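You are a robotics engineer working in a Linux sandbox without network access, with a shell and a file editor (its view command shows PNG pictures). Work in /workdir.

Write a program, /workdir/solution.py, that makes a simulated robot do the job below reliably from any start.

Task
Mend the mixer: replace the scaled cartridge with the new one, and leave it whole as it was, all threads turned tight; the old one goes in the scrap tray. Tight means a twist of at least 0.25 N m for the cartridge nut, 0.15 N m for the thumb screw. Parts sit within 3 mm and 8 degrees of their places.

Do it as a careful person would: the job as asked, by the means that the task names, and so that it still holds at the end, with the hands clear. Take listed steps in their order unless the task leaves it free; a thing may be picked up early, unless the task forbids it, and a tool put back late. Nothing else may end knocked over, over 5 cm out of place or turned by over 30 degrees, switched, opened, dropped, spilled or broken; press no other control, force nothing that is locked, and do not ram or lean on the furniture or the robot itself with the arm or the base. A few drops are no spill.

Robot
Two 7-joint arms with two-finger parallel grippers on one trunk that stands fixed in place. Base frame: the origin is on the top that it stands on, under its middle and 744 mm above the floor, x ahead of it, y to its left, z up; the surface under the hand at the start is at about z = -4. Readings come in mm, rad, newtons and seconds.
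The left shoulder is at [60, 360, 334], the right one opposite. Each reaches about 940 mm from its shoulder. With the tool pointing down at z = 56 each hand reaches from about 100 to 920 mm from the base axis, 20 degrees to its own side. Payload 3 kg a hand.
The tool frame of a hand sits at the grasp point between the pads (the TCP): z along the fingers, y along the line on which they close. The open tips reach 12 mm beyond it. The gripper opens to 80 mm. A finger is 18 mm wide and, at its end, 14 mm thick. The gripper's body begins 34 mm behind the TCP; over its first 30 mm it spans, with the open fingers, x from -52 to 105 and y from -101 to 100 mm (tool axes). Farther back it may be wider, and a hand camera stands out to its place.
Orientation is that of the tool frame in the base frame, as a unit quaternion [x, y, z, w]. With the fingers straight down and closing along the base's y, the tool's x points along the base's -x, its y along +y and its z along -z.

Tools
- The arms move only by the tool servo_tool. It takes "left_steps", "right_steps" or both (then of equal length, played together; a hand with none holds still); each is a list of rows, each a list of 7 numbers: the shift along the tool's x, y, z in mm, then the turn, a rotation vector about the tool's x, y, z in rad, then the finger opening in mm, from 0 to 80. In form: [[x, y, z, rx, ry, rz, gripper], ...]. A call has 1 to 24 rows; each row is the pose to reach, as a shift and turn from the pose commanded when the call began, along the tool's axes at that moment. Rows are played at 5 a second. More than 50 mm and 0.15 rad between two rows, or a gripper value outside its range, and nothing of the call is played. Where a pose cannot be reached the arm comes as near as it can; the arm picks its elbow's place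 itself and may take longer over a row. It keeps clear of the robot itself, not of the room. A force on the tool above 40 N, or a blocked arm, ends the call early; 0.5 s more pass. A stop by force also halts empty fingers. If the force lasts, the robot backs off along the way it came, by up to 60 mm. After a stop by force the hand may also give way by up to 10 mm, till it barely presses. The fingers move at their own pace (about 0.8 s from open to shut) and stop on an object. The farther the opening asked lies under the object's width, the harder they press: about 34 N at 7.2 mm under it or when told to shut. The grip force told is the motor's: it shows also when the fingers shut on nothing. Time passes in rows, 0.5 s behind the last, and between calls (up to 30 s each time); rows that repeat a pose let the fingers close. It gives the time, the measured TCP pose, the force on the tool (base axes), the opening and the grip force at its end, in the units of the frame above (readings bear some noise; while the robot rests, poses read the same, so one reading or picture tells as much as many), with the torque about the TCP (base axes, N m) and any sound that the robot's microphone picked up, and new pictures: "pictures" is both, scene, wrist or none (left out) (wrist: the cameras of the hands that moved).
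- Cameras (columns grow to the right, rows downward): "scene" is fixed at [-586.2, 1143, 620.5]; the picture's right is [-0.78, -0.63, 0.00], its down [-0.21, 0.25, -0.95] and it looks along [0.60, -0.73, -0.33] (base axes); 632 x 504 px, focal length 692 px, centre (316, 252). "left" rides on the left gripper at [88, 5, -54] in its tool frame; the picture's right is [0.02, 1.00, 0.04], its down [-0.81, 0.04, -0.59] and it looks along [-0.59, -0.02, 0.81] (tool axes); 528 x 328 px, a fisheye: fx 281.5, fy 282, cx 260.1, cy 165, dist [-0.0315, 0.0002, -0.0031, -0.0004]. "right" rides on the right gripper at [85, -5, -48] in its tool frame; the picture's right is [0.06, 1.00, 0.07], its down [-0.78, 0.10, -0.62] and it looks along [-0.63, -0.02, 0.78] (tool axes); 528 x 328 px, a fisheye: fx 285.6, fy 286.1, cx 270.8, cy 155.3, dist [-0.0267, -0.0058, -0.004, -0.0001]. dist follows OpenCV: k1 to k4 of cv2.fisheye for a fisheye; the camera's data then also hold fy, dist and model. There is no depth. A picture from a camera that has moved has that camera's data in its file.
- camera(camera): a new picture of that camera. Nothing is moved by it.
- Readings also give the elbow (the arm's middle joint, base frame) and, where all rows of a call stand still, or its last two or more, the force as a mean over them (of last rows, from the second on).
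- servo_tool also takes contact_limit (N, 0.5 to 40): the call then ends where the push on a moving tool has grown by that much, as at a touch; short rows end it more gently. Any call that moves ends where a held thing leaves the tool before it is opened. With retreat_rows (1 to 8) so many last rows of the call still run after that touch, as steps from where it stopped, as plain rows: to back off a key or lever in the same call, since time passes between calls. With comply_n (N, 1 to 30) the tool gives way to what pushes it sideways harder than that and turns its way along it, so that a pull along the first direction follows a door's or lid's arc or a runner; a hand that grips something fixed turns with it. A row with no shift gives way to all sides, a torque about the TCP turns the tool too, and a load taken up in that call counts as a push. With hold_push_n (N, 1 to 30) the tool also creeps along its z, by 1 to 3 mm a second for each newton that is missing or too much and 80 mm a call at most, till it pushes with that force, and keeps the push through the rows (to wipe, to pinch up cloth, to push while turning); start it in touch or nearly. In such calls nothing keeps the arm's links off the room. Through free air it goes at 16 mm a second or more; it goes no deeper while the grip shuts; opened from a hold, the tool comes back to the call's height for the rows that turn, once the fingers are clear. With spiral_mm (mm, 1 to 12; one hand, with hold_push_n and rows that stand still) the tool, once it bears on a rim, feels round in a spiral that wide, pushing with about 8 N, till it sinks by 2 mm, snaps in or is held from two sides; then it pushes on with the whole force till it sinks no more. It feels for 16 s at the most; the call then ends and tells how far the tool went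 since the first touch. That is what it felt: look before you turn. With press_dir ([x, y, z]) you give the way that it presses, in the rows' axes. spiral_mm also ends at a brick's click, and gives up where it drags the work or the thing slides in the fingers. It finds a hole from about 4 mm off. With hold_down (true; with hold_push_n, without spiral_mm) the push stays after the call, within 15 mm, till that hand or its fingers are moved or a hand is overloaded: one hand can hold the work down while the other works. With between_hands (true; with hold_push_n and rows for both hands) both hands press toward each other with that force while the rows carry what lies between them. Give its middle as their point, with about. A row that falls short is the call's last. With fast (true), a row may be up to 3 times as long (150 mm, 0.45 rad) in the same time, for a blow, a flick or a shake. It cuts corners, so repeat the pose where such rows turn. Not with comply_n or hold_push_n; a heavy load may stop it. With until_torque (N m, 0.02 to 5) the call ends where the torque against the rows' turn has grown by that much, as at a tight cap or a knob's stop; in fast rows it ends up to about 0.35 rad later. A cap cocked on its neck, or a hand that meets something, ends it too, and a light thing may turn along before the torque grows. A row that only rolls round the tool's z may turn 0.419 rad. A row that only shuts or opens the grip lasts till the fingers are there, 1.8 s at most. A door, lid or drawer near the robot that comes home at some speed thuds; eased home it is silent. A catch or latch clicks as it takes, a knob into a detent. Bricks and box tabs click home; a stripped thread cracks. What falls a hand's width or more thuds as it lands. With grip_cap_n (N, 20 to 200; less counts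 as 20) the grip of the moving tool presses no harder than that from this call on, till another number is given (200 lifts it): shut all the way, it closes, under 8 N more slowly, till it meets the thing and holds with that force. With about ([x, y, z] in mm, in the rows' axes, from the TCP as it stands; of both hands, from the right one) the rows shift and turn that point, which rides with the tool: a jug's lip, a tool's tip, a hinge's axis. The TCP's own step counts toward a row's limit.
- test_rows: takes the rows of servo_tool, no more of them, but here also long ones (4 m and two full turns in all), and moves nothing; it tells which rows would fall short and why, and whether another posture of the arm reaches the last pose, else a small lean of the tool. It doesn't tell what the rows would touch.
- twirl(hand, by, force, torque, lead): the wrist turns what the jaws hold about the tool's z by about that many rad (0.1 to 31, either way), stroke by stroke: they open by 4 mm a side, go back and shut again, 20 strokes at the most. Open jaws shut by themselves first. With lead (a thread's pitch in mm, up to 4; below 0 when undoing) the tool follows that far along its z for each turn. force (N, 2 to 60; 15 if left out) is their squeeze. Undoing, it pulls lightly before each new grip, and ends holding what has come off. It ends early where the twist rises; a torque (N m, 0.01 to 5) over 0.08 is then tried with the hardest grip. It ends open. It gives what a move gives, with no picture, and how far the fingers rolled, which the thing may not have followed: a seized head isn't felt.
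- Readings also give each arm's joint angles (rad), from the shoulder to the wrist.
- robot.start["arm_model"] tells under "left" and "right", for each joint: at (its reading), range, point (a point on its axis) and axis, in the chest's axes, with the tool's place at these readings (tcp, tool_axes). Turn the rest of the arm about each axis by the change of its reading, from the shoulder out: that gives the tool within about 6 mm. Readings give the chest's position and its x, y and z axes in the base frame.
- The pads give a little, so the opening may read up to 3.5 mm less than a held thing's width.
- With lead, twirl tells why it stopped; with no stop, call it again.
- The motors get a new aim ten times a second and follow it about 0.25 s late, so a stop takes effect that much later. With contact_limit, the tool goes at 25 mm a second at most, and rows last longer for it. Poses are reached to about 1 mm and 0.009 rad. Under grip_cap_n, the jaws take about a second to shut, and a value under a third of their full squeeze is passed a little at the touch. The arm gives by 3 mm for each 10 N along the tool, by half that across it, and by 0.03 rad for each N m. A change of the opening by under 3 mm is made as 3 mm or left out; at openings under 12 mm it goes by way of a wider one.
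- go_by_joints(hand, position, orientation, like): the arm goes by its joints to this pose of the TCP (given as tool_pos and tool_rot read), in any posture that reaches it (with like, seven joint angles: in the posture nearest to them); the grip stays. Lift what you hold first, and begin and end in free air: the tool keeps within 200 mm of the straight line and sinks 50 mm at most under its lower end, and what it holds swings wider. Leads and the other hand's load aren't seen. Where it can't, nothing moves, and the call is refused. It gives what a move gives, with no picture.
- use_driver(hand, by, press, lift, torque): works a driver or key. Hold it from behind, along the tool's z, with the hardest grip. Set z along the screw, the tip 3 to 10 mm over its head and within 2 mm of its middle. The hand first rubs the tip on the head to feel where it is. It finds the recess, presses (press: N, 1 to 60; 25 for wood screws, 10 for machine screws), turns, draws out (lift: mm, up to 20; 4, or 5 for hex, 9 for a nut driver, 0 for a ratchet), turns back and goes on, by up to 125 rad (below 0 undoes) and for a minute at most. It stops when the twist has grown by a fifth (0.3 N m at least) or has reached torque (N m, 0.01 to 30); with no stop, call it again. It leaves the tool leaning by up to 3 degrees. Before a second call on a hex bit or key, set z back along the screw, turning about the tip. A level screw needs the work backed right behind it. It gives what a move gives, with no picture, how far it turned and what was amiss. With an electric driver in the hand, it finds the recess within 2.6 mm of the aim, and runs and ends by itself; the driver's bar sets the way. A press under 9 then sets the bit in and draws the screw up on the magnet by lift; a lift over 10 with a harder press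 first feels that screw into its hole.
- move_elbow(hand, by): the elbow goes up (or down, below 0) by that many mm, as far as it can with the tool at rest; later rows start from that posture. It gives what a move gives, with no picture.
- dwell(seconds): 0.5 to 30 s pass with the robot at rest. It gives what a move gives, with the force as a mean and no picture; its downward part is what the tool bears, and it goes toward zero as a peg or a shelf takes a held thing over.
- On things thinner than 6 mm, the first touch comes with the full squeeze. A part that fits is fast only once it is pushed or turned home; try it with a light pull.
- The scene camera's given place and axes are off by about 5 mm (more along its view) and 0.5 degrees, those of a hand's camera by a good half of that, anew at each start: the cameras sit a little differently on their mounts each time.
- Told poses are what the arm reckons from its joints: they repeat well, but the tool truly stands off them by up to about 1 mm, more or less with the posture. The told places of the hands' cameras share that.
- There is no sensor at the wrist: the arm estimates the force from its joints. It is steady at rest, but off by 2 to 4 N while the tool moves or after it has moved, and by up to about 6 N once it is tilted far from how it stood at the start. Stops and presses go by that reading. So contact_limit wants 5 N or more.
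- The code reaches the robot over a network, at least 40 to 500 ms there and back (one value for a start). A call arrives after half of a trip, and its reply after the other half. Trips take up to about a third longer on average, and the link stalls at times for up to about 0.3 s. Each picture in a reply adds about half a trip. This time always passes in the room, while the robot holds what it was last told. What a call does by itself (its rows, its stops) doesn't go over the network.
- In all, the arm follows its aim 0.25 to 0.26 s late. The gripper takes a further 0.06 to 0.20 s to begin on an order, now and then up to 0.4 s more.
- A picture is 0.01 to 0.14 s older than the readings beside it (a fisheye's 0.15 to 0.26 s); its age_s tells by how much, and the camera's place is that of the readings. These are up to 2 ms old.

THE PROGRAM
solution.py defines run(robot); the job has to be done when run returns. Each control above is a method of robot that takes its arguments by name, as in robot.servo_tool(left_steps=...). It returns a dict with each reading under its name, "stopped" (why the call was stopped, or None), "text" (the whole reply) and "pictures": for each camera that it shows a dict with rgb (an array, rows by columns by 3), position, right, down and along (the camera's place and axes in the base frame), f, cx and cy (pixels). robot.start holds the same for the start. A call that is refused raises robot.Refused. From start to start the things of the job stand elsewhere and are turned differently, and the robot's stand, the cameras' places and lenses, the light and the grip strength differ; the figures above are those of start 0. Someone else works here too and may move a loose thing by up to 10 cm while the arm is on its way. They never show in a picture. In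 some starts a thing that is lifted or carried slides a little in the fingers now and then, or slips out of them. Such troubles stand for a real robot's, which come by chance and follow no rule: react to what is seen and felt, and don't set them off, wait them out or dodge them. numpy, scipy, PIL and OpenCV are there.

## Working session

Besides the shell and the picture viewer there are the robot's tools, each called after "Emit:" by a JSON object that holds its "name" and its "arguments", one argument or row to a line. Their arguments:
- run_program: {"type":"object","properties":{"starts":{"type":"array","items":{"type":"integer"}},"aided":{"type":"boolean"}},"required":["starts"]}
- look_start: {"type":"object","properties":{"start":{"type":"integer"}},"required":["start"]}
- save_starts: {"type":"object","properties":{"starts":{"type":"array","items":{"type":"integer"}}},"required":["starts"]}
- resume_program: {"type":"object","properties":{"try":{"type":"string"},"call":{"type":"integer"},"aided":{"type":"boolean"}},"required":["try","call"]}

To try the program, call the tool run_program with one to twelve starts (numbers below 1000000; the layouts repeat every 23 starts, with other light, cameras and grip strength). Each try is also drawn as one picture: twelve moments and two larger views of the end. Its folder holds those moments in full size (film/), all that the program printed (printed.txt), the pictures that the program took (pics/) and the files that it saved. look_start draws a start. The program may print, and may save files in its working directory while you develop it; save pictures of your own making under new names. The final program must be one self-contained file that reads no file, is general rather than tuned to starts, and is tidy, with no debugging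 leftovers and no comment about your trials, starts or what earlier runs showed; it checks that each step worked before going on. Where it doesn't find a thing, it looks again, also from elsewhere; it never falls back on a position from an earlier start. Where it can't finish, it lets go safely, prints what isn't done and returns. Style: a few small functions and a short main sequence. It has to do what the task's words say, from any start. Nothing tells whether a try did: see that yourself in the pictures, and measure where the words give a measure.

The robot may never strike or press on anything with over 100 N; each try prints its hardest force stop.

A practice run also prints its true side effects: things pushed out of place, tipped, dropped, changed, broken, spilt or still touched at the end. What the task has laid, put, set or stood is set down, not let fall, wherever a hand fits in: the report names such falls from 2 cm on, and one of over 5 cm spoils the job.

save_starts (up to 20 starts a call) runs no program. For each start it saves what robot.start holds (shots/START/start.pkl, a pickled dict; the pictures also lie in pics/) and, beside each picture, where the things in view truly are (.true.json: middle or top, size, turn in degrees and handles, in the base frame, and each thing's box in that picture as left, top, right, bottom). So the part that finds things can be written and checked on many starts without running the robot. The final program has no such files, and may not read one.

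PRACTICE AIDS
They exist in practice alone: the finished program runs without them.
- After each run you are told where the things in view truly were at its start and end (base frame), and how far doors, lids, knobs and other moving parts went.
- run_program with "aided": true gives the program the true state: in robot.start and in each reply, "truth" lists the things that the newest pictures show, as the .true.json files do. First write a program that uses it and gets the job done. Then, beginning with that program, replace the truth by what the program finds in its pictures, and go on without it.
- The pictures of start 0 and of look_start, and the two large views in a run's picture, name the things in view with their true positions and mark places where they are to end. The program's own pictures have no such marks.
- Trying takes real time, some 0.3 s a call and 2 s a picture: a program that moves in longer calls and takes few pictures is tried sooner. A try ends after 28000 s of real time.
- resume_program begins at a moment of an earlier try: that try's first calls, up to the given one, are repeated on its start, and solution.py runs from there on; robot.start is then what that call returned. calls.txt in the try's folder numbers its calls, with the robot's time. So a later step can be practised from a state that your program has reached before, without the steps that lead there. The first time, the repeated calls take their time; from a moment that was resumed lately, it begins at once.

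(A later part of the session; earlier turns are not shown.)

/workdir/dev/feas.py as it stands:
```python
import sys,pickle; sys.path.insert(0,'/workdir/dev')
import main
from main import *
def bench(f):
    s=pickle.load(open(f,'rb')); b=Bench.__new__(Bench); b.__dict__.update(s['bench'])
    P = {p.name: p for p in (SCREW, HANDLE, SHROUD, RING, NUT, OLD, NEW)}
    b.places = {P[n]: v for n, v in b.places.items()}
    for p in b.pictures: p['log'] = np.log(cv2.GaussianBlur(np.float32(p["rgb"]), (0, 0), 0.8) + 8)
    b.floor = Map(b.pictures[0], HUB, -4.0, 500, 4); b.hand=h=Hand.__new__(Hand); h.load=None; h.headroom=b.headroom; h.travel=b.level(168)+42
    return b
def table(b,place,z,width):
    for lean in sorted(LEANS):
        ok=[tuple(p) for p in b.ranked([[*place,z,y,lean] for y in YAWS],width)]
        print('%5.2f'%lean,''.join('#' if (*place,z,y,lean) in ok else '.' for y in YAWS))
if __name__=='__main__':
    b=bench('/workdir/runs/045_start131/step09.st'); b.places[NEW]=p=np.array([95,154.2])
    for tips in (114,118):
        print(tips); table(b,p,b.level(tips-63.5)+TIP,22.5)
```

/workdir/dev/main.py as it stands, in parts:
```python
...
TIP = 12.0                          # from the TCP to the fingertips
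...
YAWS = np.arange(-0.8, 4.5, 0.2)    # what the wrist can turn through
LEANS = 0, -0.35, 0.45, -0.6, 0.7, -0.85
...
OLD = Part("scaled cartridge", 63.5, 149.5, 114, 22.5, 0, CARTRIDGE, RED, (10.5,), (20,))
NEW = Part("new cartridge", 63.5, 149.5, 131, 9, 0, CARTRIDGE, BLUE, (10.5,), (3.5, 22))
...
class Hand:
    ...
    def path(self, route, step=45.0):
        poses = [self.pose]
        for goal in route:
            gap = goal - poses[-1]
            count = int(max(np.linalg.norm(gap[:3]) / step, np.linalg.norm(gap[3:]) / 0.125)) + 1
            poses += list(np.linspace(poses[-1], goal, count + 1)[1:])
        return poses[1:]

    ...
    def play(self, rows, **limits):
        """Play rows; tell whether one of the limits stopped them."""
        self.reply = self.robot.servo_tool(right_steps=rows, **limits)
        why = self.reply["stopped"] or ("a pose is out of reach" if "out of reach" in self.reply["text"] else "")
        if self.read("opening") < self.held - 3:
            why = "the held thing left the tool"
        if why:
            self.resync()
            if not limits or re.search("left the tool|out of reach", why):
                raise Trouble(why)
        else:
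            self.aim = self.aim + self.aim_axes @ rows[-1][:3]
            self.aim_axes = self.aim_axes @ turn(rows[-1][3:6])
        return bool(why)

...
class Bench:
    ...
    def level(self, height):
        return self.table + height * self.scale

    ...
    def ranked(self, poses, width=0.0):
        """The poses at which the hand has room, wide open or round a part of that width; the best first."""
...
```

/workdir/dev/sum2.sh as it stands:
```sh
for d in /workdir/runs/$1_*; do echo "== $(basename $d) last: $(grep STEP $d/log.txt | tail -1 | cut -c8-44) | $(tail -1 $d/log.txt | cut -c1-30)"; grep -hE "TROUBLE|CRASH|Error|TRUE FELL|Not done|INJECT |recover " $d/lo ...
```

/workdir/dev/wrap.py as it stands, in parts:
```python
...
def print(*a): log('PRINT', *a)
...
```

View /workdir/dev/m.png

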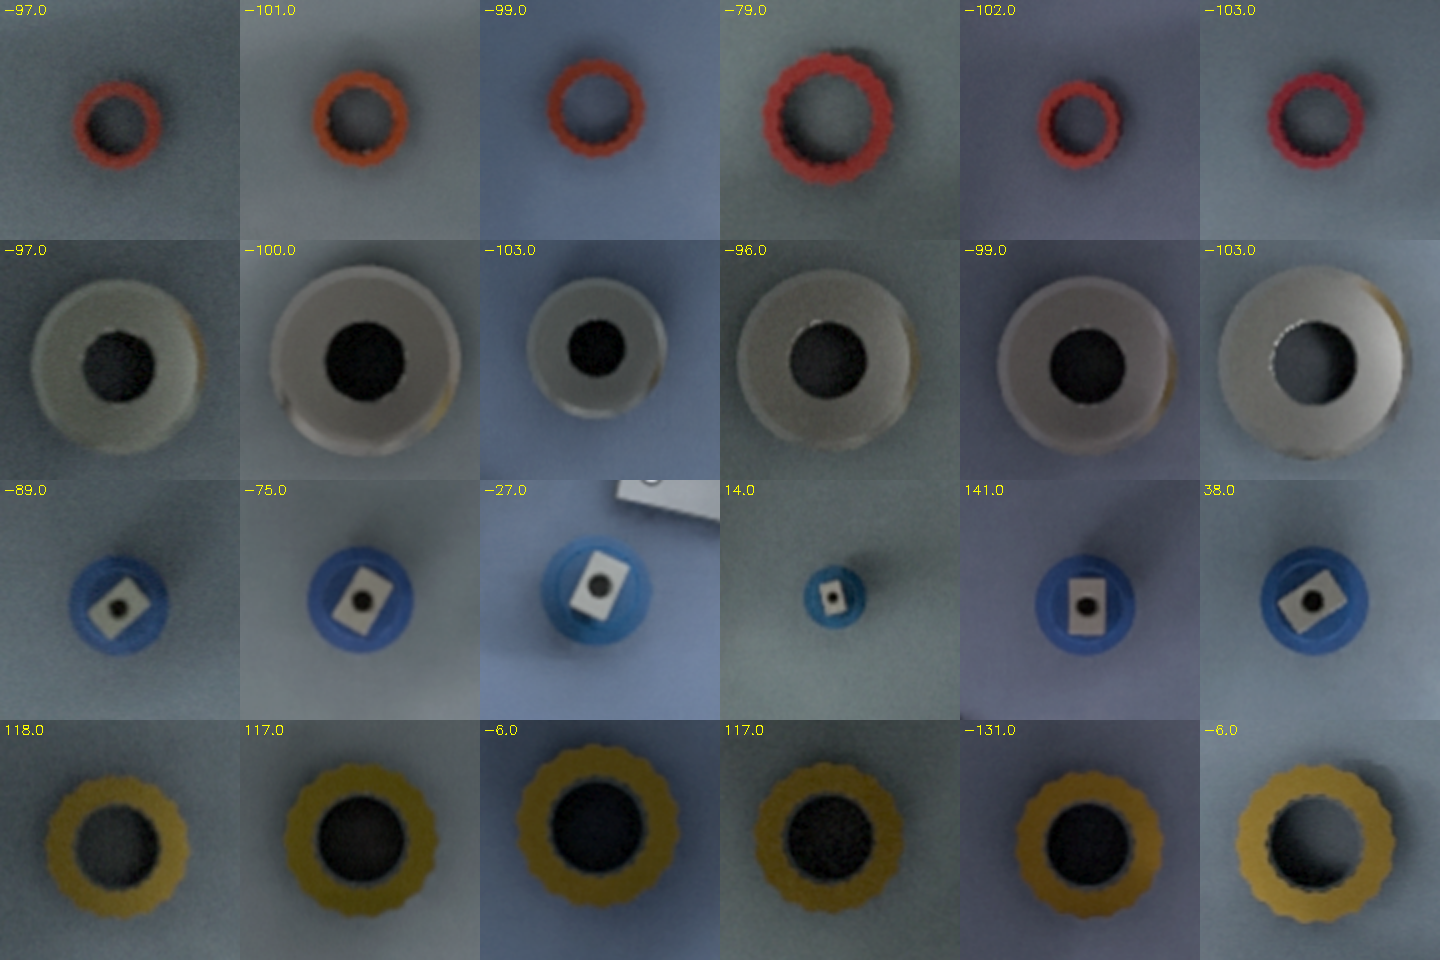

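```bash
cd /workdir && cat dev/lay.py | head -30; python dev/lay.py; grep -h -E "WIDTH|STATE" runs/054_*/log.txt runs/053_*/log.txt
```

```text
import json,glob,numpy as np
L={}
for s in range(23):
    T={}
    for f in glob.glob(f'/workdir/shots/{s}/pics/*.true.json'):
        j=json.load(open(f)); j=j if isinstance(j,list) else j.get('things',j)
        for t in j: T[t['name']]=t
    L[s]=T
if __name__=='__main__':
  for s,T in L.items():
    g=lambda n: next((t for k,t in T.items() if n in k),None)
    sc,h,n,tr=g('screw'),g('handle'),g('new'),g('tray')
    if not(sc and h and n): print(s,list(T)); continue
    a=np.array(sc['centre'][:2]); lv=np.radians(h['yaw']+270); d=np.array(n['centre'][:2])-a
    print(s,a,round(lv,2),n['centre'],n['yaw'],'along %.0f across %.0f'%(d@[np.cos(lv),np.sin(lv)],d@[-np.sin(lv),np.cos(lv)]),n['foot_top_z'],tr and tr['centre'])
0 [140. 164.] 3.09 [28.0, 95.0, 38.0] 131.0 along 108 across 75 [-4.0, 80.0] None
1 [164. 116.] 3.02 [163.0, 251.0, 35.0] 145.0 along 17 across -134 [-6.0, 76.0] [177.0, -104.0, 9.0]
2 [175.  87.] 2.95 [187.0, 243.0, 43.0] 87.0 along 18 across -155 [-2.0, 88.0] None
3 [153. 133.] 2.9 [217.0, 41.0, 41.0] -27.0 along -84 across 74 [-5.0, 86.0] None
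4 [149. 212.] 3.23 [210.0, 326.0, 35.0] -53.0 along -71 across -108 [-9.0, 79.0] None
5 [142. 164.] 3.12 [361.0, 203.0, 42.0] 14.0 along -218 across -43 [-3.0, 87.0] None
6 [202. 166.] 2.98 [238.0, 344.0, 40.0] -42.0 along -8 across -181 [-6.0, 86.0] None
7 [167.  90.] 2.9 [26.0, 201.0, 40.0] 26.0 along 164 across -74 [-6.0, 86.0] None
8 [168. 125.] 2.93 [219.0, 264.0, 40.0] -146.0 along -21 across -147 [-1.0, 81.0] None
9 [173.  92.] 3.14 [149.0, 230.0, 36.0] -137.0 along 24 across -138 [-5.0, 76.0] None
10 [191.  -2.] 3.12 [172.0, 165.0, 41.0] 127.0 along 22 across -167 [-4.0, 85.0] None
11 [149. 194.] 3.25 [338.0, 270.0, 33.0] -133.0 along -196 across -56 [-9.0, 75.0] None
12 [203. 116.] 2.9 [315.0, 112.0, 41.0] -82.0 along -110 across -23 [-5.0, 87.0] None
13 ['mixer handle', 'tap shroud', 'thumb screw', 'scrap', 'leaflet']
14 ['mixer handle', 'tap shroud', 'thumb screw', 'leaflet', 'screw rest']
15 [187. 107.] 3.11 [236.0, 287.0, 37.0] -3.0 along -43 across -182 [-8.0, 82.0] None
16 [177.  93.] 2.9 [96.0, 155.0, 37.0] 40.0 along 94 across -41 [-9.0, 83.0] None
17 ['mixer handle', 'tap shroud', 'thumb screw', 'scrap', 'leaflet', 'screw rest']
18 [168. 141.] 2.97 [287.0, 307.0, 32.0] 17.0 along -88 across -184 [-10.0, 73.0] None
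19 [172. 121.] 2.9 [200.0, 229.0, 36.0] -17.0 along -1 across -112 [-5.0, 76.0] None
20 [146. 190.] 3.21 [244.0, 287.0, 40.0] -7.0 along -105 across -90 [-2.0, 82.0] None
21 [131. 151.] 3.21 [194.0, 188.0, 34.0] 58.0 along -65 across -33 [-6.0, 74.0] None
22 [177. 204.] 3.0 [269.0, 258.0, 42.0] 175.0 along -84 across -66 [-1.0, 86.0] None
  360  STATE 0 cartridge nut [317.0, -168.0, 1.0] 0 p1
  379  WIDTH 3 36.699779735682824
  383  WIDTH 6 36.699779735682824
  388  WIDTH 15 36.88513215859031
  428  STATE 1 cartridge nut [314.0, -156.0, 11.0] 90 p3
  360  STATE 0 cartridge nut [317.0, -168.0, 1.0] 0 p1
  379  WIDTH 3 36.699779735682824
  383  WIDTH 6 36.699779735682824
  388  WIDTH 15 36.88513215859031
  426  STATE 1 cartridge nut [312.0, -156.0, 11.0] 90 p3
  455  STATE 0 cartridge nut [315.0, -156.0, 11.0] 90 p5
  474  WIDTH 3 40.49950440528635
  478  WIDTH 6 40.68485682819384
  484  WIDTH 15 41.14823788546256
  506  STATE 0 cartridge nut [315.0, -159.0, 11.0] 90 p7
  525  WIDTH 3 40.49950440528635
  530  WIDTH 6 40.68485682819384
  535  WIDTH 15 41.14823788546256
  557  STATE 0 cartridge nut [309.0, -158.0, 11.0] 90 p9
  576  WIDTH 3 40.49950440528635
  581  WIDTH 6 40.49950440528635
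  586  WIDTH 15 40.22147577092511
  608  STATE 0 cartridge nut [317.0, -155.0, 11.0] 90 p11
  623  WIDTH 3 39.572742290748906
  628  WIDTH 6 39.10936123348018
  633  WIDTH 15 38.92400881057269
```

```bash
cd /workdir && cat > /tmp/b.py <<'E'
import sys; sys.path.insert(0,'/workdir/dev')
from feas import *
from multiprocessing import Pool
b=bench('/workdir/runs/%s/step09.st'%sys.argv[1])
def one(p):
    p=np.array(p,float); b.places[NEW]=p
    if np.linalg.norm(p-b.axis)<45: return ' M '
    if np.linalg.norm(p-b.tray)<70: return ' T '
    a=len(b.ranked([[*p,b.level(NEW.tips-NEW.foot)+TIP,y,0] for y in YAWS],NEW.width))
    n=len(b.ranked([[*p,b.level(OLD.tips-OLD.foot)+TIP,y,l] for y in YAWS for l in LEANS],OLD.width))
    return '%3d'%n if n<100 else '  #'
ys=np.arange(b.axis[1]+220,b.axis[1]-230,-20); xs=np.arange(300,0,-20)
print(b.axis,b.lever,b.scale); print('    ',' '.join('%3d'%y for y in ys))
with Pool(6) as P:
    for x in xs: print('%4d'%x,' '.join(P.map(one,[(x,y) for y in ys])))
E
python /tmp/b.py 055_start237
```

```text
[167.34094289  89.72790795] 2.9059732045705586 1.06951871657754
     309 289 269 249 229 209 189 169 149 129 109  89  69  49  29   9 -10 -30 -50 -70 -90 -110 -130
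 300   #   #   #   #   #   #   #   #   #   #   #   #   #   #   #   #   #   #   #   #   #   #   #
 280   #   #   #   #   #   #   #   #   #   #   #  94  91  94   #   #   #   #   #   #   #   #   #
 260   #   #   #   #   #   #   #   #  97  94  83  77  70  76  85  89   #   #   #   #   #   #   #
 240   #   #   #   #   #   #   #  88  80  69  61  57  55  60  70  80  88   #   #   #   #   #   #
 220   #   #   #   #   #   #  87  71  59  53  40  34  33  47  55  74  86   #   #   #   #   #   #
 200   #   #   #   #   #   #  72  58  46  31  M   M   M   25  45  65  85   #   #   #   #  T   T 
 180   #   #   #   #   #  89  63  46  33  M   M   M   M   M   39  54  83  89   #   #  T   T   T 
 160   #   #   #   #   #  75  56  36  21  M   M   M   M   M   31  53  79  76   #   #  T   T   T 
 140   #   #   #   #   #  68  48  33  21   0  M   M   M   17  32  53  70  85   #   #  T   T   T 
 120   #   #   #   #   #  77  46  36  17   0   0   0   0  21  34  52  71   #   #   #  T   T   T 
 100   #   #   #   #   #  84  51  40  12   0   0   0   6  33  44  55  77   #   #   #   #  T   T 
  80   #   #   #   #   #  87  74  40   8   0   3   0  16  47  52  63   #   #   #   #   #   #  T 
  60   #   #   #   #   #  93  80  63  10   0   0   0  23  55  61  94   #   #   #   #   #   #   #
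  40   #   #   #   #   #   #  88  76  23  13   8  20  47  76  92   #   #   #   #   #   #   #   #
  20   #   #   #   #   #   #  98  86  45  38  37  55  84  88   #   #   #   #   #   #   #   #   #
```

```bash
cd /workdir && grep -H "TRUE FELL" runs/*/log.txt | sed 's/runs.//; s/.log.txt://; s/  */ /g; s/TRUE FELL//' | awk '{k=$1 $3 $4; if(!(k in s)){s[k]=1; print}}' | grep -E "nut|shroud|handle|screw" | cut -c1-110; echo; grep -H "left the tool" runs/*/log.txt | grep TROUBLE | grep -v INJECTED | sed 's/runs.//; s/.log.txt://; s/  */ /g; s/TROUBLE in//; s/the held thing left the tool//' | cut -c1-90 | tail -32
```

```text
024_start128 475  cartridge nut [464.0, -55.0, 5.0] yaw -7.0 tilt 0 [-4.0, 14.0]
024_start131 227  handle [117.0, 105.0, 115.0] yaw -104.0 tilt 41 [68.0, 161.0]
024_start131 227  thumb screw [137.0, 100.0, 146.0] yaw 25.0 tilt 41 [124.0, 167.0]
024_start131 407  cartridge nut [177.0, 93.0, 116.0] yaw -10.0 tilt 0 [106.0, 126.0]
024_start139 292  shroud [332.0, -49.0, 6.0] yaw -100.0 tilt 0 [-6.0, 17.0]
027_start128 215  shroud [356.0, -106.0, 8.0] yaw -99.0 tilt 0 [-4.0, 19.0]
043_start115 278  shroud [141.0, 165.0, 116.0] yaw -94.0 tilt 0 [104.0, 128.0]
043_start116 366  cartridge nut [630.0, 184.0, 12.0] yaw -145.0 tilt 90 [-9.0, 33.0]
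043_start119 254  handle [114.0, 210.0, 142.0] yaw -86.0 tilt 11 [121.0, 163.0]
043_start119 254  thumb screw [146.0, 214.0, 157.0] yaw 51.0 tilt 11 [141.0, 173.0]
043_start121 358  cartridge nut [202.0, 166.0, 118.0] yaw -130.0 tilt 0 [108.0, 128.0]
043_start122 201  handle [340.0, 9.0, 5.0] yaw -104.0 tilt 0 [-6.0, 16.0]
043_start122 201  thumb screw [376.0, 0.0, 14.0] yaw 136.0 tilt 0 [1.0, 28.0]
043_start126 198  handle [116.0, 191.0, 132.0] yaw -84.0 tilt 3 [119.0, 145.0]
043_start126 198  thumb screw [149.0, 194.0, 145.0] yaw -54.0 tilt 0 [132.0, 158.0]
043_start128 187  handle [144.0, -2.0, 133.0] yaw -96.0 tilt 4 [120.0, 146.0]
043_start128 187  thumb screw [175.0, -5.0, 146.0] yaw -155.0 tilt 0 [134.0, 158.0]
043_start128 410  cartridge nut [176.0, -5.0, 106.0] yaw -10.0 tilt 0 [97.0, 115.0]
043_start130 194  handle [151.0, 108.0, 147.0] yaw -91.0 tilt 10 [127.0, 166.0]
043_start130 194  thumb screw [186.0, 106.0, 160.0] yaw 14.0 tilt 10 [144.0, 176.0]
043_start130 266  shroud [329.0, -30.0, 4.0] yaw -83.0 tilt 0 [-8.0, 17.0]
043_start130 392  cartridge nut [187.0, 107.0, 113.0] yaw -7.0 tilt 0 [103.0, 123.0]
043_start136 411  cartridge nut [183.0, 81.0, 8.0] yaw 26.0 tilt 20 [-8.0, 23.0]
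045_start136 738  shroud [273.0, 48.0, 5.0] yaw -108.0 tilt 0 [-6.0, 16.0]
047_start204 446  cartridge nut [224.0, 161.0, 16.0] yaw 102.0 tilt 90 [-6.0, 39.0]
047_start206 352  cartridge nut [418.0, 46.0, 9.0] yaw -8.0 tilt 0 [-1.0, 18.0]
047_start209 591  cartridge nut [328.0, -180.0, 8.0] yaw 124.0 tilt 0 [-2.0, 18.0]
047_start219 558  cartridge nut [425.0, -192.0, 16.0] yaw -16.0 tilt 90 [-7.0, 38.0]
047_start221 705  shroud [365.0, -27.0, 6.0] yaw -104.0 tilt 0 [-5.0, 17.0]
049_start143 1379  cartridge nut [409.0, -67.0, 17.0] yaw 110.0 tilt 90 [-9.0, 43.0]
049_start201 630  handle [360.0, -19.0, 1.0] yaw -68.0 tilt 0 [-8.0, 10.0]
049_start201 630  thumb screw [390.0, -7.0, 9.0] yaw 85.0 tilt 0 [-3.0, 22.0]
049_start201 921  cartridge nut [306.0, -151.0, 9.0] yaw 37.0 tilt 90 [-16.0, 35.0]
049_start204 1430  handle [346.0, 111.0, 7.0] yaw -50.0 tilt 0 [-2.0, 17.0]
049_start204 1430  thumb screw [371.0, 132.0, 16.0] yaw 73.0 tilt 0 [3.0, 29.0]
049_start206 346  cartridge nut [426.0, 28.0, 9.0] yaw -9.0 tilt 0 [-1.0, 18.0]
049_start206 653  handle unseen
049_start206 653  thumb screw unseen
049_start209 1045  cartridge nut [232.0, -2.0, 8.0] yaw 135.0 tilt 0 [-2.0, 18.0]
049_start219 254  handle [317.0, -66.0, 6.0] yaw -95.0 tilt 0 [-5.0, 17.0]
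049_start219 254  thumb screw [353.0, -69.0, 16.0] yaw 8.0 tilt 0 [2.0, 30.0]
049_start219 598  cartridge nut [432.0, -253.0, 6.0] yaw -8.0 tilt 0 [-5.0, 16.0]

047_start206 787  approach  [321.1 203.5 178.8 2.00 -0.00] open 8.4 call 512 
047_start206 845  approach  [231.9 136.2 184.1 2.00 -0.01] open 27.2 call 544 
047_start206 849  approach  [177.2 204.2 176.3 2.00 0.00] open 0.0 call 546 
047_start209 410  approach  [187.3 242.3 172.1 2.20 0.00] open 0.0 call 256 
047_start209 557  approach  [327.3 -180.9 57.1 2.00 0.00] open 0.0 call 346 
047_start209 618  approach  [321.9 -169.5 194.2 2.00 0.01] open 0.0 call 385 
047_start215 431  approach  [219.4 264.6 100.1 2.00 -0.00] open 0.0 call 268 
047_start219 524  approach  [430.0 -172.2 170.6 2.00 -0.00] open 0.0 call 324 
049_start122 236  approach  [415.7 -72.0 183.7 2.00 0.00] open 8.9 call 140 
049_start122 679  approach  [277.2 41.8 184.7 2.41 0.00] open 0.0 call 379 
049_start122 770  approach  [166.8 89.0 170.8 2.00 -0.00] open 15.6 call 432 
049_start143 268  approach  [428.7 46.9 182.5 2.20 -0.01] open 11.2 call 157 
049_start143 1344  approach  [411.9 -64.5 128.3 2.00 0.00] open 10.8 call 721 
049_start201 600  approach  [377.0 7.3 41.2 2.45 -0.00] open 0.0 call 365 
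049_start201 891  approach  [295.8 -128.7 171.4 2.00 0.01] open 0.0 call 531 
049_start204 1394  approach  [348.3 143.6 147.1 2.71 -0.00] open 0.0 call 695 
049_start206 315  approach  [420.1 35.4 187.8 2.00 -0.00] open 4.4 call 203 
049_start206 498  approach  [276.2 135.0 188.6 2.00 0.01] open 0.0 call 311 
049_start206 622  approach  [364.4 124.8 48.5 2.46 -0.00] open 17.2 call 391 
049_start209 240  approach  [435.7 -48.7 183.6 2.01 0.00] open 17.6 call 140 
049_start209 412  approach  [174.5 86.1 177.6 2.00 -0.00] open 23.8 call 241 
049_start209 849  approach  [312.8 -52.7 189.4 2.00 -0.00] open 31.8 call 472 
049_start209 1012  approach  [251.0 -31.8 194.6 2.00 0.00] open 0.0 call 561 
049_start209 1507  approach  [174.9 86.3 194.0 2.00 -0.00] open 0.0 call 873 
049_start209 1528  approach  [174.8 86.7 155.9 2.00 0.01] open 15.2 call 887 
049_start219 222  approach  [349.3 -56.7 185.1 2.40 -0.01] open 8.4 call 143 
049_start219 380  approach  [202.9 116.0 172.5 2.00 -0.00] open 0.0 call 242 
049_start219 787  approach  [244.0 68.6 185.4 2.40 -0.00] open 0.0 call 474 
049_start219 1018  approach  [202.4 115.9 194.1 2.00 0.00] open 0.0 call 608 
049_start219 1298  lower  [352.4 -39.5 32.0 2.00 -0.00] open 14.1 call 759 
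052_start228 374  approach  [166.1 170.5 184.9 1.00 -0.01] open 0.0 call 241 
055_start250 238  approach  [343.9 23.5 35.9 2.40 -0.00] open 13.5 call 155 
```

Emit:
{"name": "run_program", "arguments": {
  "starts": [122,128,130,136,143,201,204,206,209,215,219,221],
  "aided": true
}}

```text
start 122: the program ran to its end; ended at 1045 s after 1109 calls; force stops 0; side effects: none; picture: runs/056_start122/film.png
truly, at the start (base frame, mm): new cartridge middle [26.0, 201.0, 40.0], turned 26.0 degrees; mixer handle middle [132.0, 98.0, 150.0], turned -104.0 degrees; tap shroud middle [167.0, 90.0, 125.0], turned -104.0 degrees; thumb screw middle [167.0, 90.0, 160.0], turned 38.0 degrees; scrap top [145.0, -144.0, -2.0], turned -104.0 degrees; leaflet middle [483.0, 373.0, 135.0], turned -91.0 degrees; screw rest middle [293.0, 388.0, 5.0], turned 69.0 degrees
truly, at the end (base frame, mm): new cartridge middle [167.0, 90.0, 109.0], turned 76.0 degrees; mixer handle middle [132.0, 98.0, 150.0], turned -104.0 degrees; tap shroud middle [167.0, 90.0, 126.0], turned -103.0 degrees; thumb screw middle [167.0, 90.0, 160.0], turned -121.0 degrees; scaled cartridge middle [145.0, -148.0, 44.0], turned -37.0 degrees; scrap top [145.0, -144.0, -2.0], turned -104.0 degrees; scrap tray middle [145.0, -144.0, 10.0], turned -104.0 degrees

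start 128: the program ran to its end; ended at 789 s after 482 calls; force stops 2, the hardest at 40 N; side effects: none; picture: runs/056_start128/film.png
truly, at the start (base frame, mm): new cartridge middle [132.0, 188.0, 37.0], turned 134.0 degrees; mixer handle middle [144.0, -2.0, 134.0], turned -96.0 degrees; tap shroud middle [176.0, -5.0, 112.0], turned -96.0 degrees; thumb screw middle [176.0, -5.0, 144.0], turned 103.0 degrees; scrap top [183.0, -233.0, 0.0], turned -105.0 degrees; leaflet middle [461.0, 359.0, 130.0], turned -90.0 degrees; screw rest middle [245.0, 320.0, 6.0], turned -52.0 degrees
truly, at the end (base frame, mm): mixer handle middle [144.0, -2.0, 135.0], turned -96.0 degrees; tap shroud middle [175.0, -5.0, 114.0], turned -97.0 degrees; thumb screw middle [176.0, -5.0, 143.0], turned 7.0 degrees; scaled cartridge middle [183.0, -235.0, 41.0], turned -39.0 degrees; scrap tray middle [183.0, -233.0, 11.0], turned -105.0 degrees

start 130: the program ran to its end; ended at 818 s after 691 calls; force stops 0; side effects: none; picture: runs/056_start130/film.png
truly, at the start (base frame, mm): new cartridge middle [236.0, 287.0, 37.0], turned -3.0 degrees; mixer handle middle [152.0, 108.0, 144.0], turned -92.0 degrees; tap shroud middle [187.0, 107.0, 120.0], turned -92.0 degrees; thumb screw middle [187.0, 107.0, 156.0], turned -86.0 degrees; scrap top [209.0, -114.0, -5.0], turned -79.0 degrees; leaflet middle [472.0, 389.0, 127.0], turned -104.0 degrees; screw rest middle [164.0, 433.0, 2.0], turned -81.0 degrees
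truly, at the end (base frame, mm): new cartridge middle [188.0, 107.0, 104.0], turned -92.0 degrees; mixer handle middle [152.0, 109.0, 145.0], turned -92.0 degrees; tap shroud middle [187.0, 107.0, 121.0], turned -92.0 degrees; thumb screw middle [187.0, 107.0, 155.0], turned 73.0 degrees; scaled cartridge middle [210.0, -114.0, 41.0], turned 12.0 degrees; scrap top [209.0, -114.0, -5.0], turned -79.0 degrees; scrap tray middle [209.0, -114.0, 6.0], turned -79.0 degrees

start 136: the program ran to its end; ended at 902 s after 483 calls; force stops 0; side effects: none; picture: runs/056_start136/film.png
truly, at the start (base frame, mm): new cartridge middle [194.0, 188.0, 34.0], turned 58.0 degrees; mixer handle middle [100.0, 149.0, 130.0], turned -86.0 degrees; tap shroud middle [131.0, 151.0, 108.0], turned -86.0 degrees; thumb screw middle [131.0, 151.0, 138.0], turned -86.0 degrees; scrap top [174.0, -83.0, -2.0], turned -83.0 degrees; leaflet middle [320.0, 477.0, 127.0], turned -89.0 degrees
truly, at the end (base frame, mm): new cartridge middle [131.0, 151.0, 94.0], turned 94.0 degrees; mixer handle middle [100.0, 150.0, 130.0], turned -87.0 degrees; tap shroud middle [131.0, 151.0, 109.0], turned -85.0 degrees; thumb screw middle [131.0, 151.0, 138.0], turned 65.0 degrees; scaled cartridge middle [175.0, -85.0, 38.0], turned -17.0 degrees; scrap tray middle [174.0, -83.0, 9.0], turned -83.0 degrees

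start 143: the program ran to its end; ended at 832 s after 470 calls; force stops 1, the hardest at 40 N; side effects: none; picture: runs/056_start143/film.png
truly, at the start (base frame, mm): new cartridge middle [361.0, 203.0, 42.0], turned 14.0 degrees; mixer handle middle [107.0, 164.0, 149.0], turned -91.0 degrees; tap shroud middle [142.0, 164.0, 124.0], turned -91.0 degrees; thumb screw middle [142.0, 164.0, 159.0], turned 67.0 degrees; scrap top [136.0, -66.0, 1.0], turned -86.0 degrees; leaflet middle [387.0, 529.0, 128.0], turned -93.0 degrees; screw rest middle [130.0, 507.0, 7.0], turned -58.0 degrees
truly, at the end (base frame, mm): new cartridge middle [142.0, 164.0, 109.0], turned -91.0 degrees; mixer handle middle [107.0, 164.0, 149.0], turned -91.0 degrees; tap shroud middle [142.0, 164.0, 126.0], turned -90.0 degrees; thumb screw middle [142.0, 164.0, 159.0], turned 2.0 degrees; scaled cartridge middle [135.0, -69.0, 46.0], turned -23.0 degrees; scrap top [136.0, -66.0, 1.0], turned -86.0 degrees; scrap tray middle [136.0, -66.0, 12.0], turned -86.0 degrees

start 201: the program ran to its end; ended at 754 s after 475 calls; force stops 0; side effects: none; picture: runs/056_start201/film.png
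truly, at the start (base frame, mm): mixer handle middle [155.0, 62.0, 128.0], turned -101.0 degrees; tap shroud middle [186.0, 57.0, 106.0], turned -101.0 degrees; thumb screw middle [186.0, 57.0, 138.0], turned 66.0 degrees; scrap top [173.0, -145.0, -5.0], turned -103.0 degrees; leaflet middle [507.0, 351.0, 129.0], turned -102.0 degrees; screw rest middle [282.0, 376.0, 15.0], turned -174.0 degrees
truly, at the end (base frame, mm): mixer handle middle [155.0, 63.0, 129.0], turned -101.0 degrees; tap shroud middle [186.0, 57.0, 108.0], turned -101.0 degrees; thumb screw middle [186.0, 57.0, 137.0], turned 60.0 degrees; scaled cartridge middle [174.0, -147.0, 36.0], turned -32.0 degrees; scrap top [173.0, -145.0, -5.0], turned -103.0 degrees; scrap tray middle [173.0, -145.0, 6.0], turned -103.0 degrees

start 204: the program ran to its end; ended at 1014 s after 559 calls; force stops 0; side effects: none; picture: runs/056_start204/film.png
truly, at the start (base frame, mm): new cartridge middle [244.0, 287.0, 40.0], turned -7.0 degrees; mixer handle middle [113.0, 187.0, 139.0], turned -86.0 degrees; tap shroud middle [146.0, 190.0, 117.0], turned -86.0 degrees; thumb screw middle [146.0, 190.0, 149.0], turned -167.0 degrees; scrap top [190.0, -47.0, 2.0], turned -95.0 degrees; leaflet middle [334.0, 594.0, 123.0], turned -88.0 degrees
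truly, at the end (base frame, mm): new cartridge middle [146.0, 189.0, 102.0], turned -86.0 degrees; mixer handle middle [113.0, 187.0, 140.0], turned -86.0 degrees; tap shroud middle [146.0, 190.0, 118.0], turned -81.0 degrees; thumb screw middle [146.0, 190.0, 149.0], turned 117.0 degrees; scaled cartridge middle [194.0, -56.0, 44.0], turned 171.0 degrees; scrap top [190.0, -46.0, 2.0], turned -95.0 degrees; scrap tray middle [190.0, -46.0, 13.0], turned -95.0 degrees

start 206: the program ran to its end; ended at 799 s after 502 calls; force stops 0; side effects: none; picture: runs/056_start206/film.png
truly, at the start (base frame, mm): new cartridge middle [269.0, 258.0, 42.0], turned 175.0 degrees; mixer handle middle [143.0, 209.0, 146.0], turned -98.0 degrees; tap shroud middle [177.0, 204.0, 122.0], turned -98.0 degrees; thumb screw middle [177.0, 204.0, 155.0], turned -98.0 degrees; scrap top [165.0, -36.0, 3.0], turned -100.0 degrees; leaflet middle [430.0, 586.0, 122.0], turned -85.0 degrees; screw rest middle [177.0, 508.0, 9.0], turned -58.0 degrees
truly, at the end (base frame, mm): new cartridge middle [177.0, 205.0, 107.0], turned 82.0 degrees; mixer handle middle [143.0, 210.0, 146.0], turned -98.0 degrees; tap shroud middle [177.0, 205.0, 123.0], turned -98.0 degrees; thumb screw middle [177.0, 204.0, 155.0], turned 4.0 degrees; scaled cartridge middle [165.0, -34.0, 46.0], turned -98.0 degrees; scrap top [165.0, -36.0, 3.0], turned -100.0 degrees; scrap tray middle [165.0, -36.0, 13.0], turned -100.0 degrees

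start 209: the program ran to its end; ended at 797 s after 479 calls; force stops 0; side effects: none; picture: runs/056_start209/film.png
truly, at the start (base frame, mm): new cartridge middle [187.0, 243.0, 43.0], turned 87.0 degrees; mixer handle middle [141.0, 93.0, 150.0], turned -101.0 degrees; tap shroud middle [175.0, 87.0, 126.0], turned -101.0 degrees; thumb screw middle [175.0, 87.0, 160.0], turned 125.0 degrees; scrap top [166.0, -135.0, 2.0], turned -117.0 degrees; leaflet middle [423.0, 371.0, 121.0], turned -102.0 degrees; screw rest middle [181.0, 384.0, 8.0], turned -69.0 degrees
truly, at the end (base frame, mm): new cartridge middle [175.0, 87.0, 110.0], turned 79.0 degrees; mixer handle middle [140.0, 94.0, 150.0], turned -101.0 degrees; tap shroud middle [175.0, 87.0, 126.0], turned -99.0 degrees; thumb screw middle [175.0, 87.0, 160.0], turned 64.0 degrees; scaled cartridge middle [168.0, -136.0, 47.0], turned -21.0 degrees; scrap top [166.0, -135.0, 2.0], turned -117.0 degrees; scrap tray middle [166.0, -135.0, 13.0], turned -117.0 degrees

start 215: the program ran to its end; ended at 875 s after 509 calls; force stops 0; side effects: none; picture: runs/056_start215/film.png
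truly, at the start (base frame, mm): new cartridge middle [219.0, 264.0, 40.0], turned -146.0 degrees; mixer handle middle [137.0, 132.0, 137.0], turned -102.0 degrees; tap shroud middle [168.0, 125.0, 115.0], turned -102.0 degrees; thumb screw middle [168.0, 125.0, 147.0], turned -147.0 degrees; leaflet middle [489.0, 303.0, 125.0], turned -106.0 degrees; screw rest middle [205.0, 411.0, 23.0], turned -103.0 degrees
truly, at the end (base frame, mm): new cartridge middle [168.0, 125.0, 101.0], turned -102.0 degrees; mixer handle middle [137.0, 132.0, 138.0], turned -103.0 degrees; tap shroud middle [168.0, 125.0, 116.0], turned -101.0 degrees; thumb screw middle [168.0, 125.0, 146.0], turned -72.0 degrees; scaled cartridge middle [155.0, -106.0, 44.0], turned -22.0 degrees; scrap tray middle [157.0, -104.0, 13.0], turned -89.0 degrees

start 219: the program ran to its end; ended at 1004 s after 619 calls; force stops 0; side effects: none; picture: runs/056_start219/film.png
truly, at the start (base frame, mm): new cartridge middle [315.0, 112.0, 41.0], turned -82.0 degrees; mixer handle middle [168.0, 124.0, 152.0], turned -104.0 degrees; tap shroud middle [203.0, 116.0, 126.0], turned -104.0 degrees; thumb screw middle [203.0, 116.0, 161.0], turned -104.0 degrees; scrap top [168.0, -102.0, -1.0], turned -105.0 degrees; screw rest middle [326.0, 451.0, 22.0], turned -122.0 degrees; leaflet middle [531.0, 282.0, 132.0], turned -100.0 degrees
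truly, at the end (base frame, mm): new cartridge middle [203.0, 116.0, 110.0], turned 76.0 degrees; mixer handle middle [167.0, 125.0, 152.0], turned -104.0 degrees; tap shroud middle [203.0, 116.0, 127.0], turned -99.0 degrees; thumb screw middle [203.0, 116.0, 161.0], turned 109.0 degrees; scaled cartridge middle [168.0, -103.0, 45.0], turned -23.0 degrees; scrap top [168.0, -102.0, -1.0], turned -105.0 degrees; scrap tray middle [168.0, -102.0, 10.0], turned -105.0 degrees

start 221: the program ran to its end; ended at 825 s after 510 calls; force stops 0; side effects: none; picture: runs/056_start221/film.png
truly, at the start (base frame, mm): new cartridge middle [84.0, 172.0, 35.0], turned -12.0 degrees; mixer handle middle [105.0, 117.0, 130.0], turned -104.0 degrees; tap shroud middle [135.0, 109.0, 109.0], turned -104.0 degrees; thumb screw middle [135.0, 109.0, 140.0], turned -162.0 degrees; scrap top [89.0, -146.0, -1.0], turned -104.0 degrees; leaflet middle [421.0, 411.0, 129.0], turned -111.0 degrees; screw rest middle [206.0, 385.0, 4.0], turned -94.0 degrees
truly, at the end (base frame, mm): new cartridge middle [136.0, 109.0, 95.0], turned -104.0 degrees; mixer handle middle [105.0, 117.0, 131.0], turned -104.0 degrees; tap shroud middle [135.0, 109.0, 110.0], turned -105.0 degrees; thumb screw middle [135.0, 109.0, 139.0], turned 20.0 degrees; scaled cartridge middle [90.0, -144.0, 39.0], turned -35.0 degrees; scrap top [89.0, -146.0, -1.0], turned -104.0 degrees; scrap tray middle [89.0, -146.0, 11.0], turned -104.0 degrees
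```

```bash
cd /workdir && W=140 N=14 bash dev/sum2.sh 056
```

```text
== 056_start122 last: STEP 16 scrap scaled cartridge call 1 |  1044  END
 316 approach SLIP [464.6 7.9 33.6 2.00 0.00] open 0.0  <cartridge nut>
 352  = cartridge nut [461.0, 12.0, 4.0] yaw -8.0 tilt 0 [-6.0, 14.0]
 440 approach a pose is out of reach [55.2 138.3 216.6 1.20 -0.35] open 40.1  <new cartridge>
 768 shut_on the fingers did not find the part [411.6 -75.1 7.7 2.00 0.00] open 0.0  <limiter ring>
 803  = limiter ring [463.0, -45.0, -1.0] yaw -103.0 tilt 0 [-6.0, 4.0]
== 056_start128 last: STEP 16 scrap scaled cartridge call 4 |   789  END
 196 approach SLIP [340.5 -136.3 31.9 2.00 -0.00] open 23.9  <shroud>
 230  = shroud [334.0, -144.0, 8.0] yaw -97.0 tilt 0 [-4.0, 19.0]
== 056_start130 last: STEP 16 scrap scaled cartridge call 6 |   818  END
== 056_start136 last: STEP 16 scrap scaled cartridge call 4 |   902  END
== 056_start143 last: STEP 16 scrap scaled cartridge call 4 |   831  END
== 056_start201 last: STEP 16 scrap scaled cartridge call 4 |   754  END
== 056_start204 last: STEP 16 scrap scaled cartridge call 5 |  1013  END
== 056_start206 last: STEP 16 scrap scaled cartridge call 4 |   799  END
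 578 shut_on the fingers did not find the part [315.8 27.8 18.2 2.00 0.00] open 0.0  <shroud>
 612  = shroud [350.0, -53.0, 11.0] yaw -99.0 tilt 0 [-1.0, 23.0]
== 056_start209 last: STEP 16 scrap scaled cartridge call 4 |   797  END
== 056_start215 last: STEP 16 scrap scaled cartridge call 5 |   875  END
== 056_start219 last: STEP 16 scrap scaled cartridge call 6 |  1003  END
 452 approach stopped in row 10 (right hand): the arm was blocked (forearm on something outsid [370.8 -252.4 217.2 2.09 0.01] open 25.5  <new cartridge>
 465 approach stopped in row 10 (right hand): the arm was blocked (forearm on something outsid [371.6 -254.9 217.1 2.09 0.00] open 25.9  <new cartridge>
 479 approach stopped in row 10 (right hand): the arm was blocked (forearm on something outsid [372.4 -254.8 216.0 2.10 0.00] open 25.6  <new cartridge>
 730 shut_on the fingers did not find the part [328.2 -160.0 14.7 2.00 0.00] open 0.8  <shroud>
 773  = shroud [244.0, -171.0, 8.0] yaw -105.0 tilt 0 [-5.0, 21.0]
== 056_start221 last: STEP 16 scrap scaled cartridge call 5 |   825  END
```

```bash
cd /workdir && awk '/STEP 8 /,/STEP 10 /' runs/056_start219/log.txt | cut -c1-260 | head -70; grep -l "blocked" runs/05*/log.txt runs/04[5-9]*/log.txt; grep -h ELBOW runs/05[256]*/log.txt | sed 's/  */ /g' | sort -t, -k2 -n | head -20
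```

```text
  354  STEP 8 scrap scaled cartridge call 222
  362   find_tray -> [168.0 -103.0] 
  383    lower -> 3.32 
  394     ELBOW [147.9, -474.2, 627.0] [-1.274, 0.632, 2.473, 2.615, -0.421, 1.34, 0.01]
  398   find_tray -> [168.0 -103.0] 
  398  STEP 9 refit new cartridge call 246
  398    find new cartridge, [309.0 114.5], 87.43
  406      -> ([315.0 113.0], {}) 
  406      TRUE [315.0, 112.0, 41.0] yaw -82.0 tilt 0 err [0.00 1.00]
  406    bar_angle -> 1.73 
  431     approach -> [372.0 -256.0 61.5 4.40 -0.35] tests 4
  434     lower -> -0.18 
  437    find new cartridge, [372.0 -256.0], 87.43
  446      -> ([372.2 -255.0], {}) 
  446      TRUE [372.0, -255.0, 41.0] yaw 120.0 tilt 0 err [0.25 0.00]
  446    bar_angle -> 2.09 
  452       STOP stopped in row 10 (right hand): the arm was blocked (forearm on something outside); the commanded pose is now the measur
  452       NOTE ['the right forearm leant on something, up to 37 N']
  452       ELBOW [62.9, -578.0, 577.1] [-1.885, 0.84, 2.124, 2.838, -0.85, 1.03, -1.131]
  452       TROUBLE in approach stopped in row 10 (right hand): the arm was blocked (forearm on something outsid [370.8 -252.4 217.2 2.09 0.01] open 25.5 call 278 
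  452  PRINT refit new cartridge: stopped in row 10 (right hand): the arm was blocked (forearm on something outside); the commanded pose is now the measured one
  452  recover new cartridge
  453    NOTE ['the right forearm leant on something, up to 17 N']
  453    find new cartridge, [372.2 -255.0], 87.43
  455      NOTE ['the right forearm leant on something, up to 13 N']
  459      -> ([372.4 -254.9], {}) 
  459      TRUE [372.0, -255.0, 41.0] yaw 120.0 tilt 0 err [0.38 0.12]
  459    bar_angle -> 2.09 
  465       STOP stopped in row 10 (right hand): the arm was blocked (forearm on something outside); the commanded pose is now the measur
  465       NOTE ['the right forearm leant on something, up to 24 N']
  465       TROUBLE in approach stopped in row 10 (right hand): the arm was blocked (forearm on something outsid [371.6 -254.9 217.1 2.09 0.00] open 25.9 call 289 
  465  PRINT refit new cartridge: stopped in row 10 (right hand): the arm was blocked (forearm on something outside); the commanded pose is now the measured one
  465  recover new cartridge
  466    NOTE ['the right forearm leant on something, up to 15 N']
  466    find new cartridge, [372.4 -254.9], 87.43
  468      NOTE ['the right forearm leant on something, up to 5 N']
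  472      -> ([372.6 -255.1], {}) 
  472      TRUE [372.0, -255.0, 41.0] yaw 120.0 tilt 0 err [0.62 -0.12]
  472    bar_angle -> 2.09 
  479       STOP stopped in row 10 (right hand): the arm was blocked (forearm on something outside); the commanded pose is now the measur
  479       NOTE ['the right forearm leant on something, up to 130 N']
  479       TROUBLE in approach stopped in row 10 (right hand): the arm was blocked (forearm on something outsid [372.4 -254.8 216.0 2.10 0.00] open 25.6 call 300 
  479  PRINT refit new cartridge: stopped in row 10 (right hand): the arm was blocked (forearm on something outside); the commanded pose is now the measured one
  479  recover new cartridge
  480    find new cartridge, [372.6 -255.1], 87.43
  486      -> ([372.5 -255.0], {}) 
  486      TRUE [372.0, -255.0, 41.0] yaw 120.0 tilt 0 err [0.50 0.00]
  486    bar_angle -> 5.24 
  510   lower -> 1.07 
  527    lower -> 1.60 
  528   feel -> 1.60 
  528  STEP 10 refit cartridge nut call 327
runs/056_start219/log.txt
 452 ELBOW [62.9, -578.0, 577.1] [-1.885, 0.84, 2.124, 2.838, -0.85, 1.03, -1.131]
 353 ELBOW [134.9, -530.0, 602.0] [-1.417, 0.799, 2.52, 2.787, -0.529, 1.269, -0.206]
 442 ELBOW [240.0, -529.0, 548.1] [-1.094, 0.815, 1.525, 2.786, -1.29, 0.857, -0.433]
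 436 ELBOW [264.0, -513.9, 537.1] [-0.965, 0.815, 1.346, 2.754, -1.417, 0.801, -0.363]
 513 ELBOW [140.0, -507.0, 614.1] [-1.588, 0.503, 1.656, 2.845, -1.016, 0.597, -1.155]
 394 ELBOW [147.9, -474.2, 627.0] [-1.274, 0.632, 2.473, 2.615, -0.421, 1.34, 0.01]
 346 ELBOW [312.1, -462.1, 515.9] [-0.689, 0.932, 1.464, 2.723, -0.789, 1.342, -2.309]
 447 ELBOW [147.1, -462.1, 632.0] [-1.262, 0.593, 2.463, 2.599, -0.408, 1.323, 0.01]
 387 ELBOW [-47.0, -461.1, 626.0] [0.895, -0.71, 0.253, 2.78, 0.08, 1.271, -0.452]
 366 ELBOW [-94.2, -460.9, 603.8] [0.714, -0.838, 0.305, 2.854, -0.079, 1.285, -1.0]
 823 ELBOW [12.9, -458.2, 641.9] [1.141, -0.593, 0.028, 2.658, 0.188, 1.552, 0.312]
 490 ELBOW [245.0, -458.0, 584.9] [2.262, -0.593, -1.81, 2.545, -0.99, 0.709, -0.597]
 321 ELBOW [125.0, -453.0, 640.0] [-1.435, 0.522, 2.471, 2.505, -0.133, 1.541, 0.424]
 477 ELBOW [274.0, -452.9, 563.0] [2.375, -0.808, -1.398, 2.421, -0.99, 1.443, -0.216]
 493 ELBOW [269.0, -449.9, 569.1] [2.396, -0.637, -1.977, 2.519, -1.101, 0.66, -0.527]
 441 ELBOW [360.9, -449.8, 423.8] [-0.545, 1.206, 1.271, 2.026, -0.904, 1.569, -2.368]
 480 ELBOW [288.9, -437.9, 553.1] [2.466, -0.794, -1.606, 2.546, -1.415, 1.344, -0.571]
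 359 ELBOW [71.9, -436.9, 651.1] [-1.789, 0.464, 2.786, 2.536, -0.028, 1.529, 0.276]
 444 ELBOW [133.1, -352.8, 652.0] [-1.431, 0.129, 2.047, 2.89, -0.354, 0.332, -1.044]
 486 ELBOW [173.9, -335.1, 639.0] [2.588, -0.215, -1.77, 2.587, -1.061, 0.846, -0.724]
```

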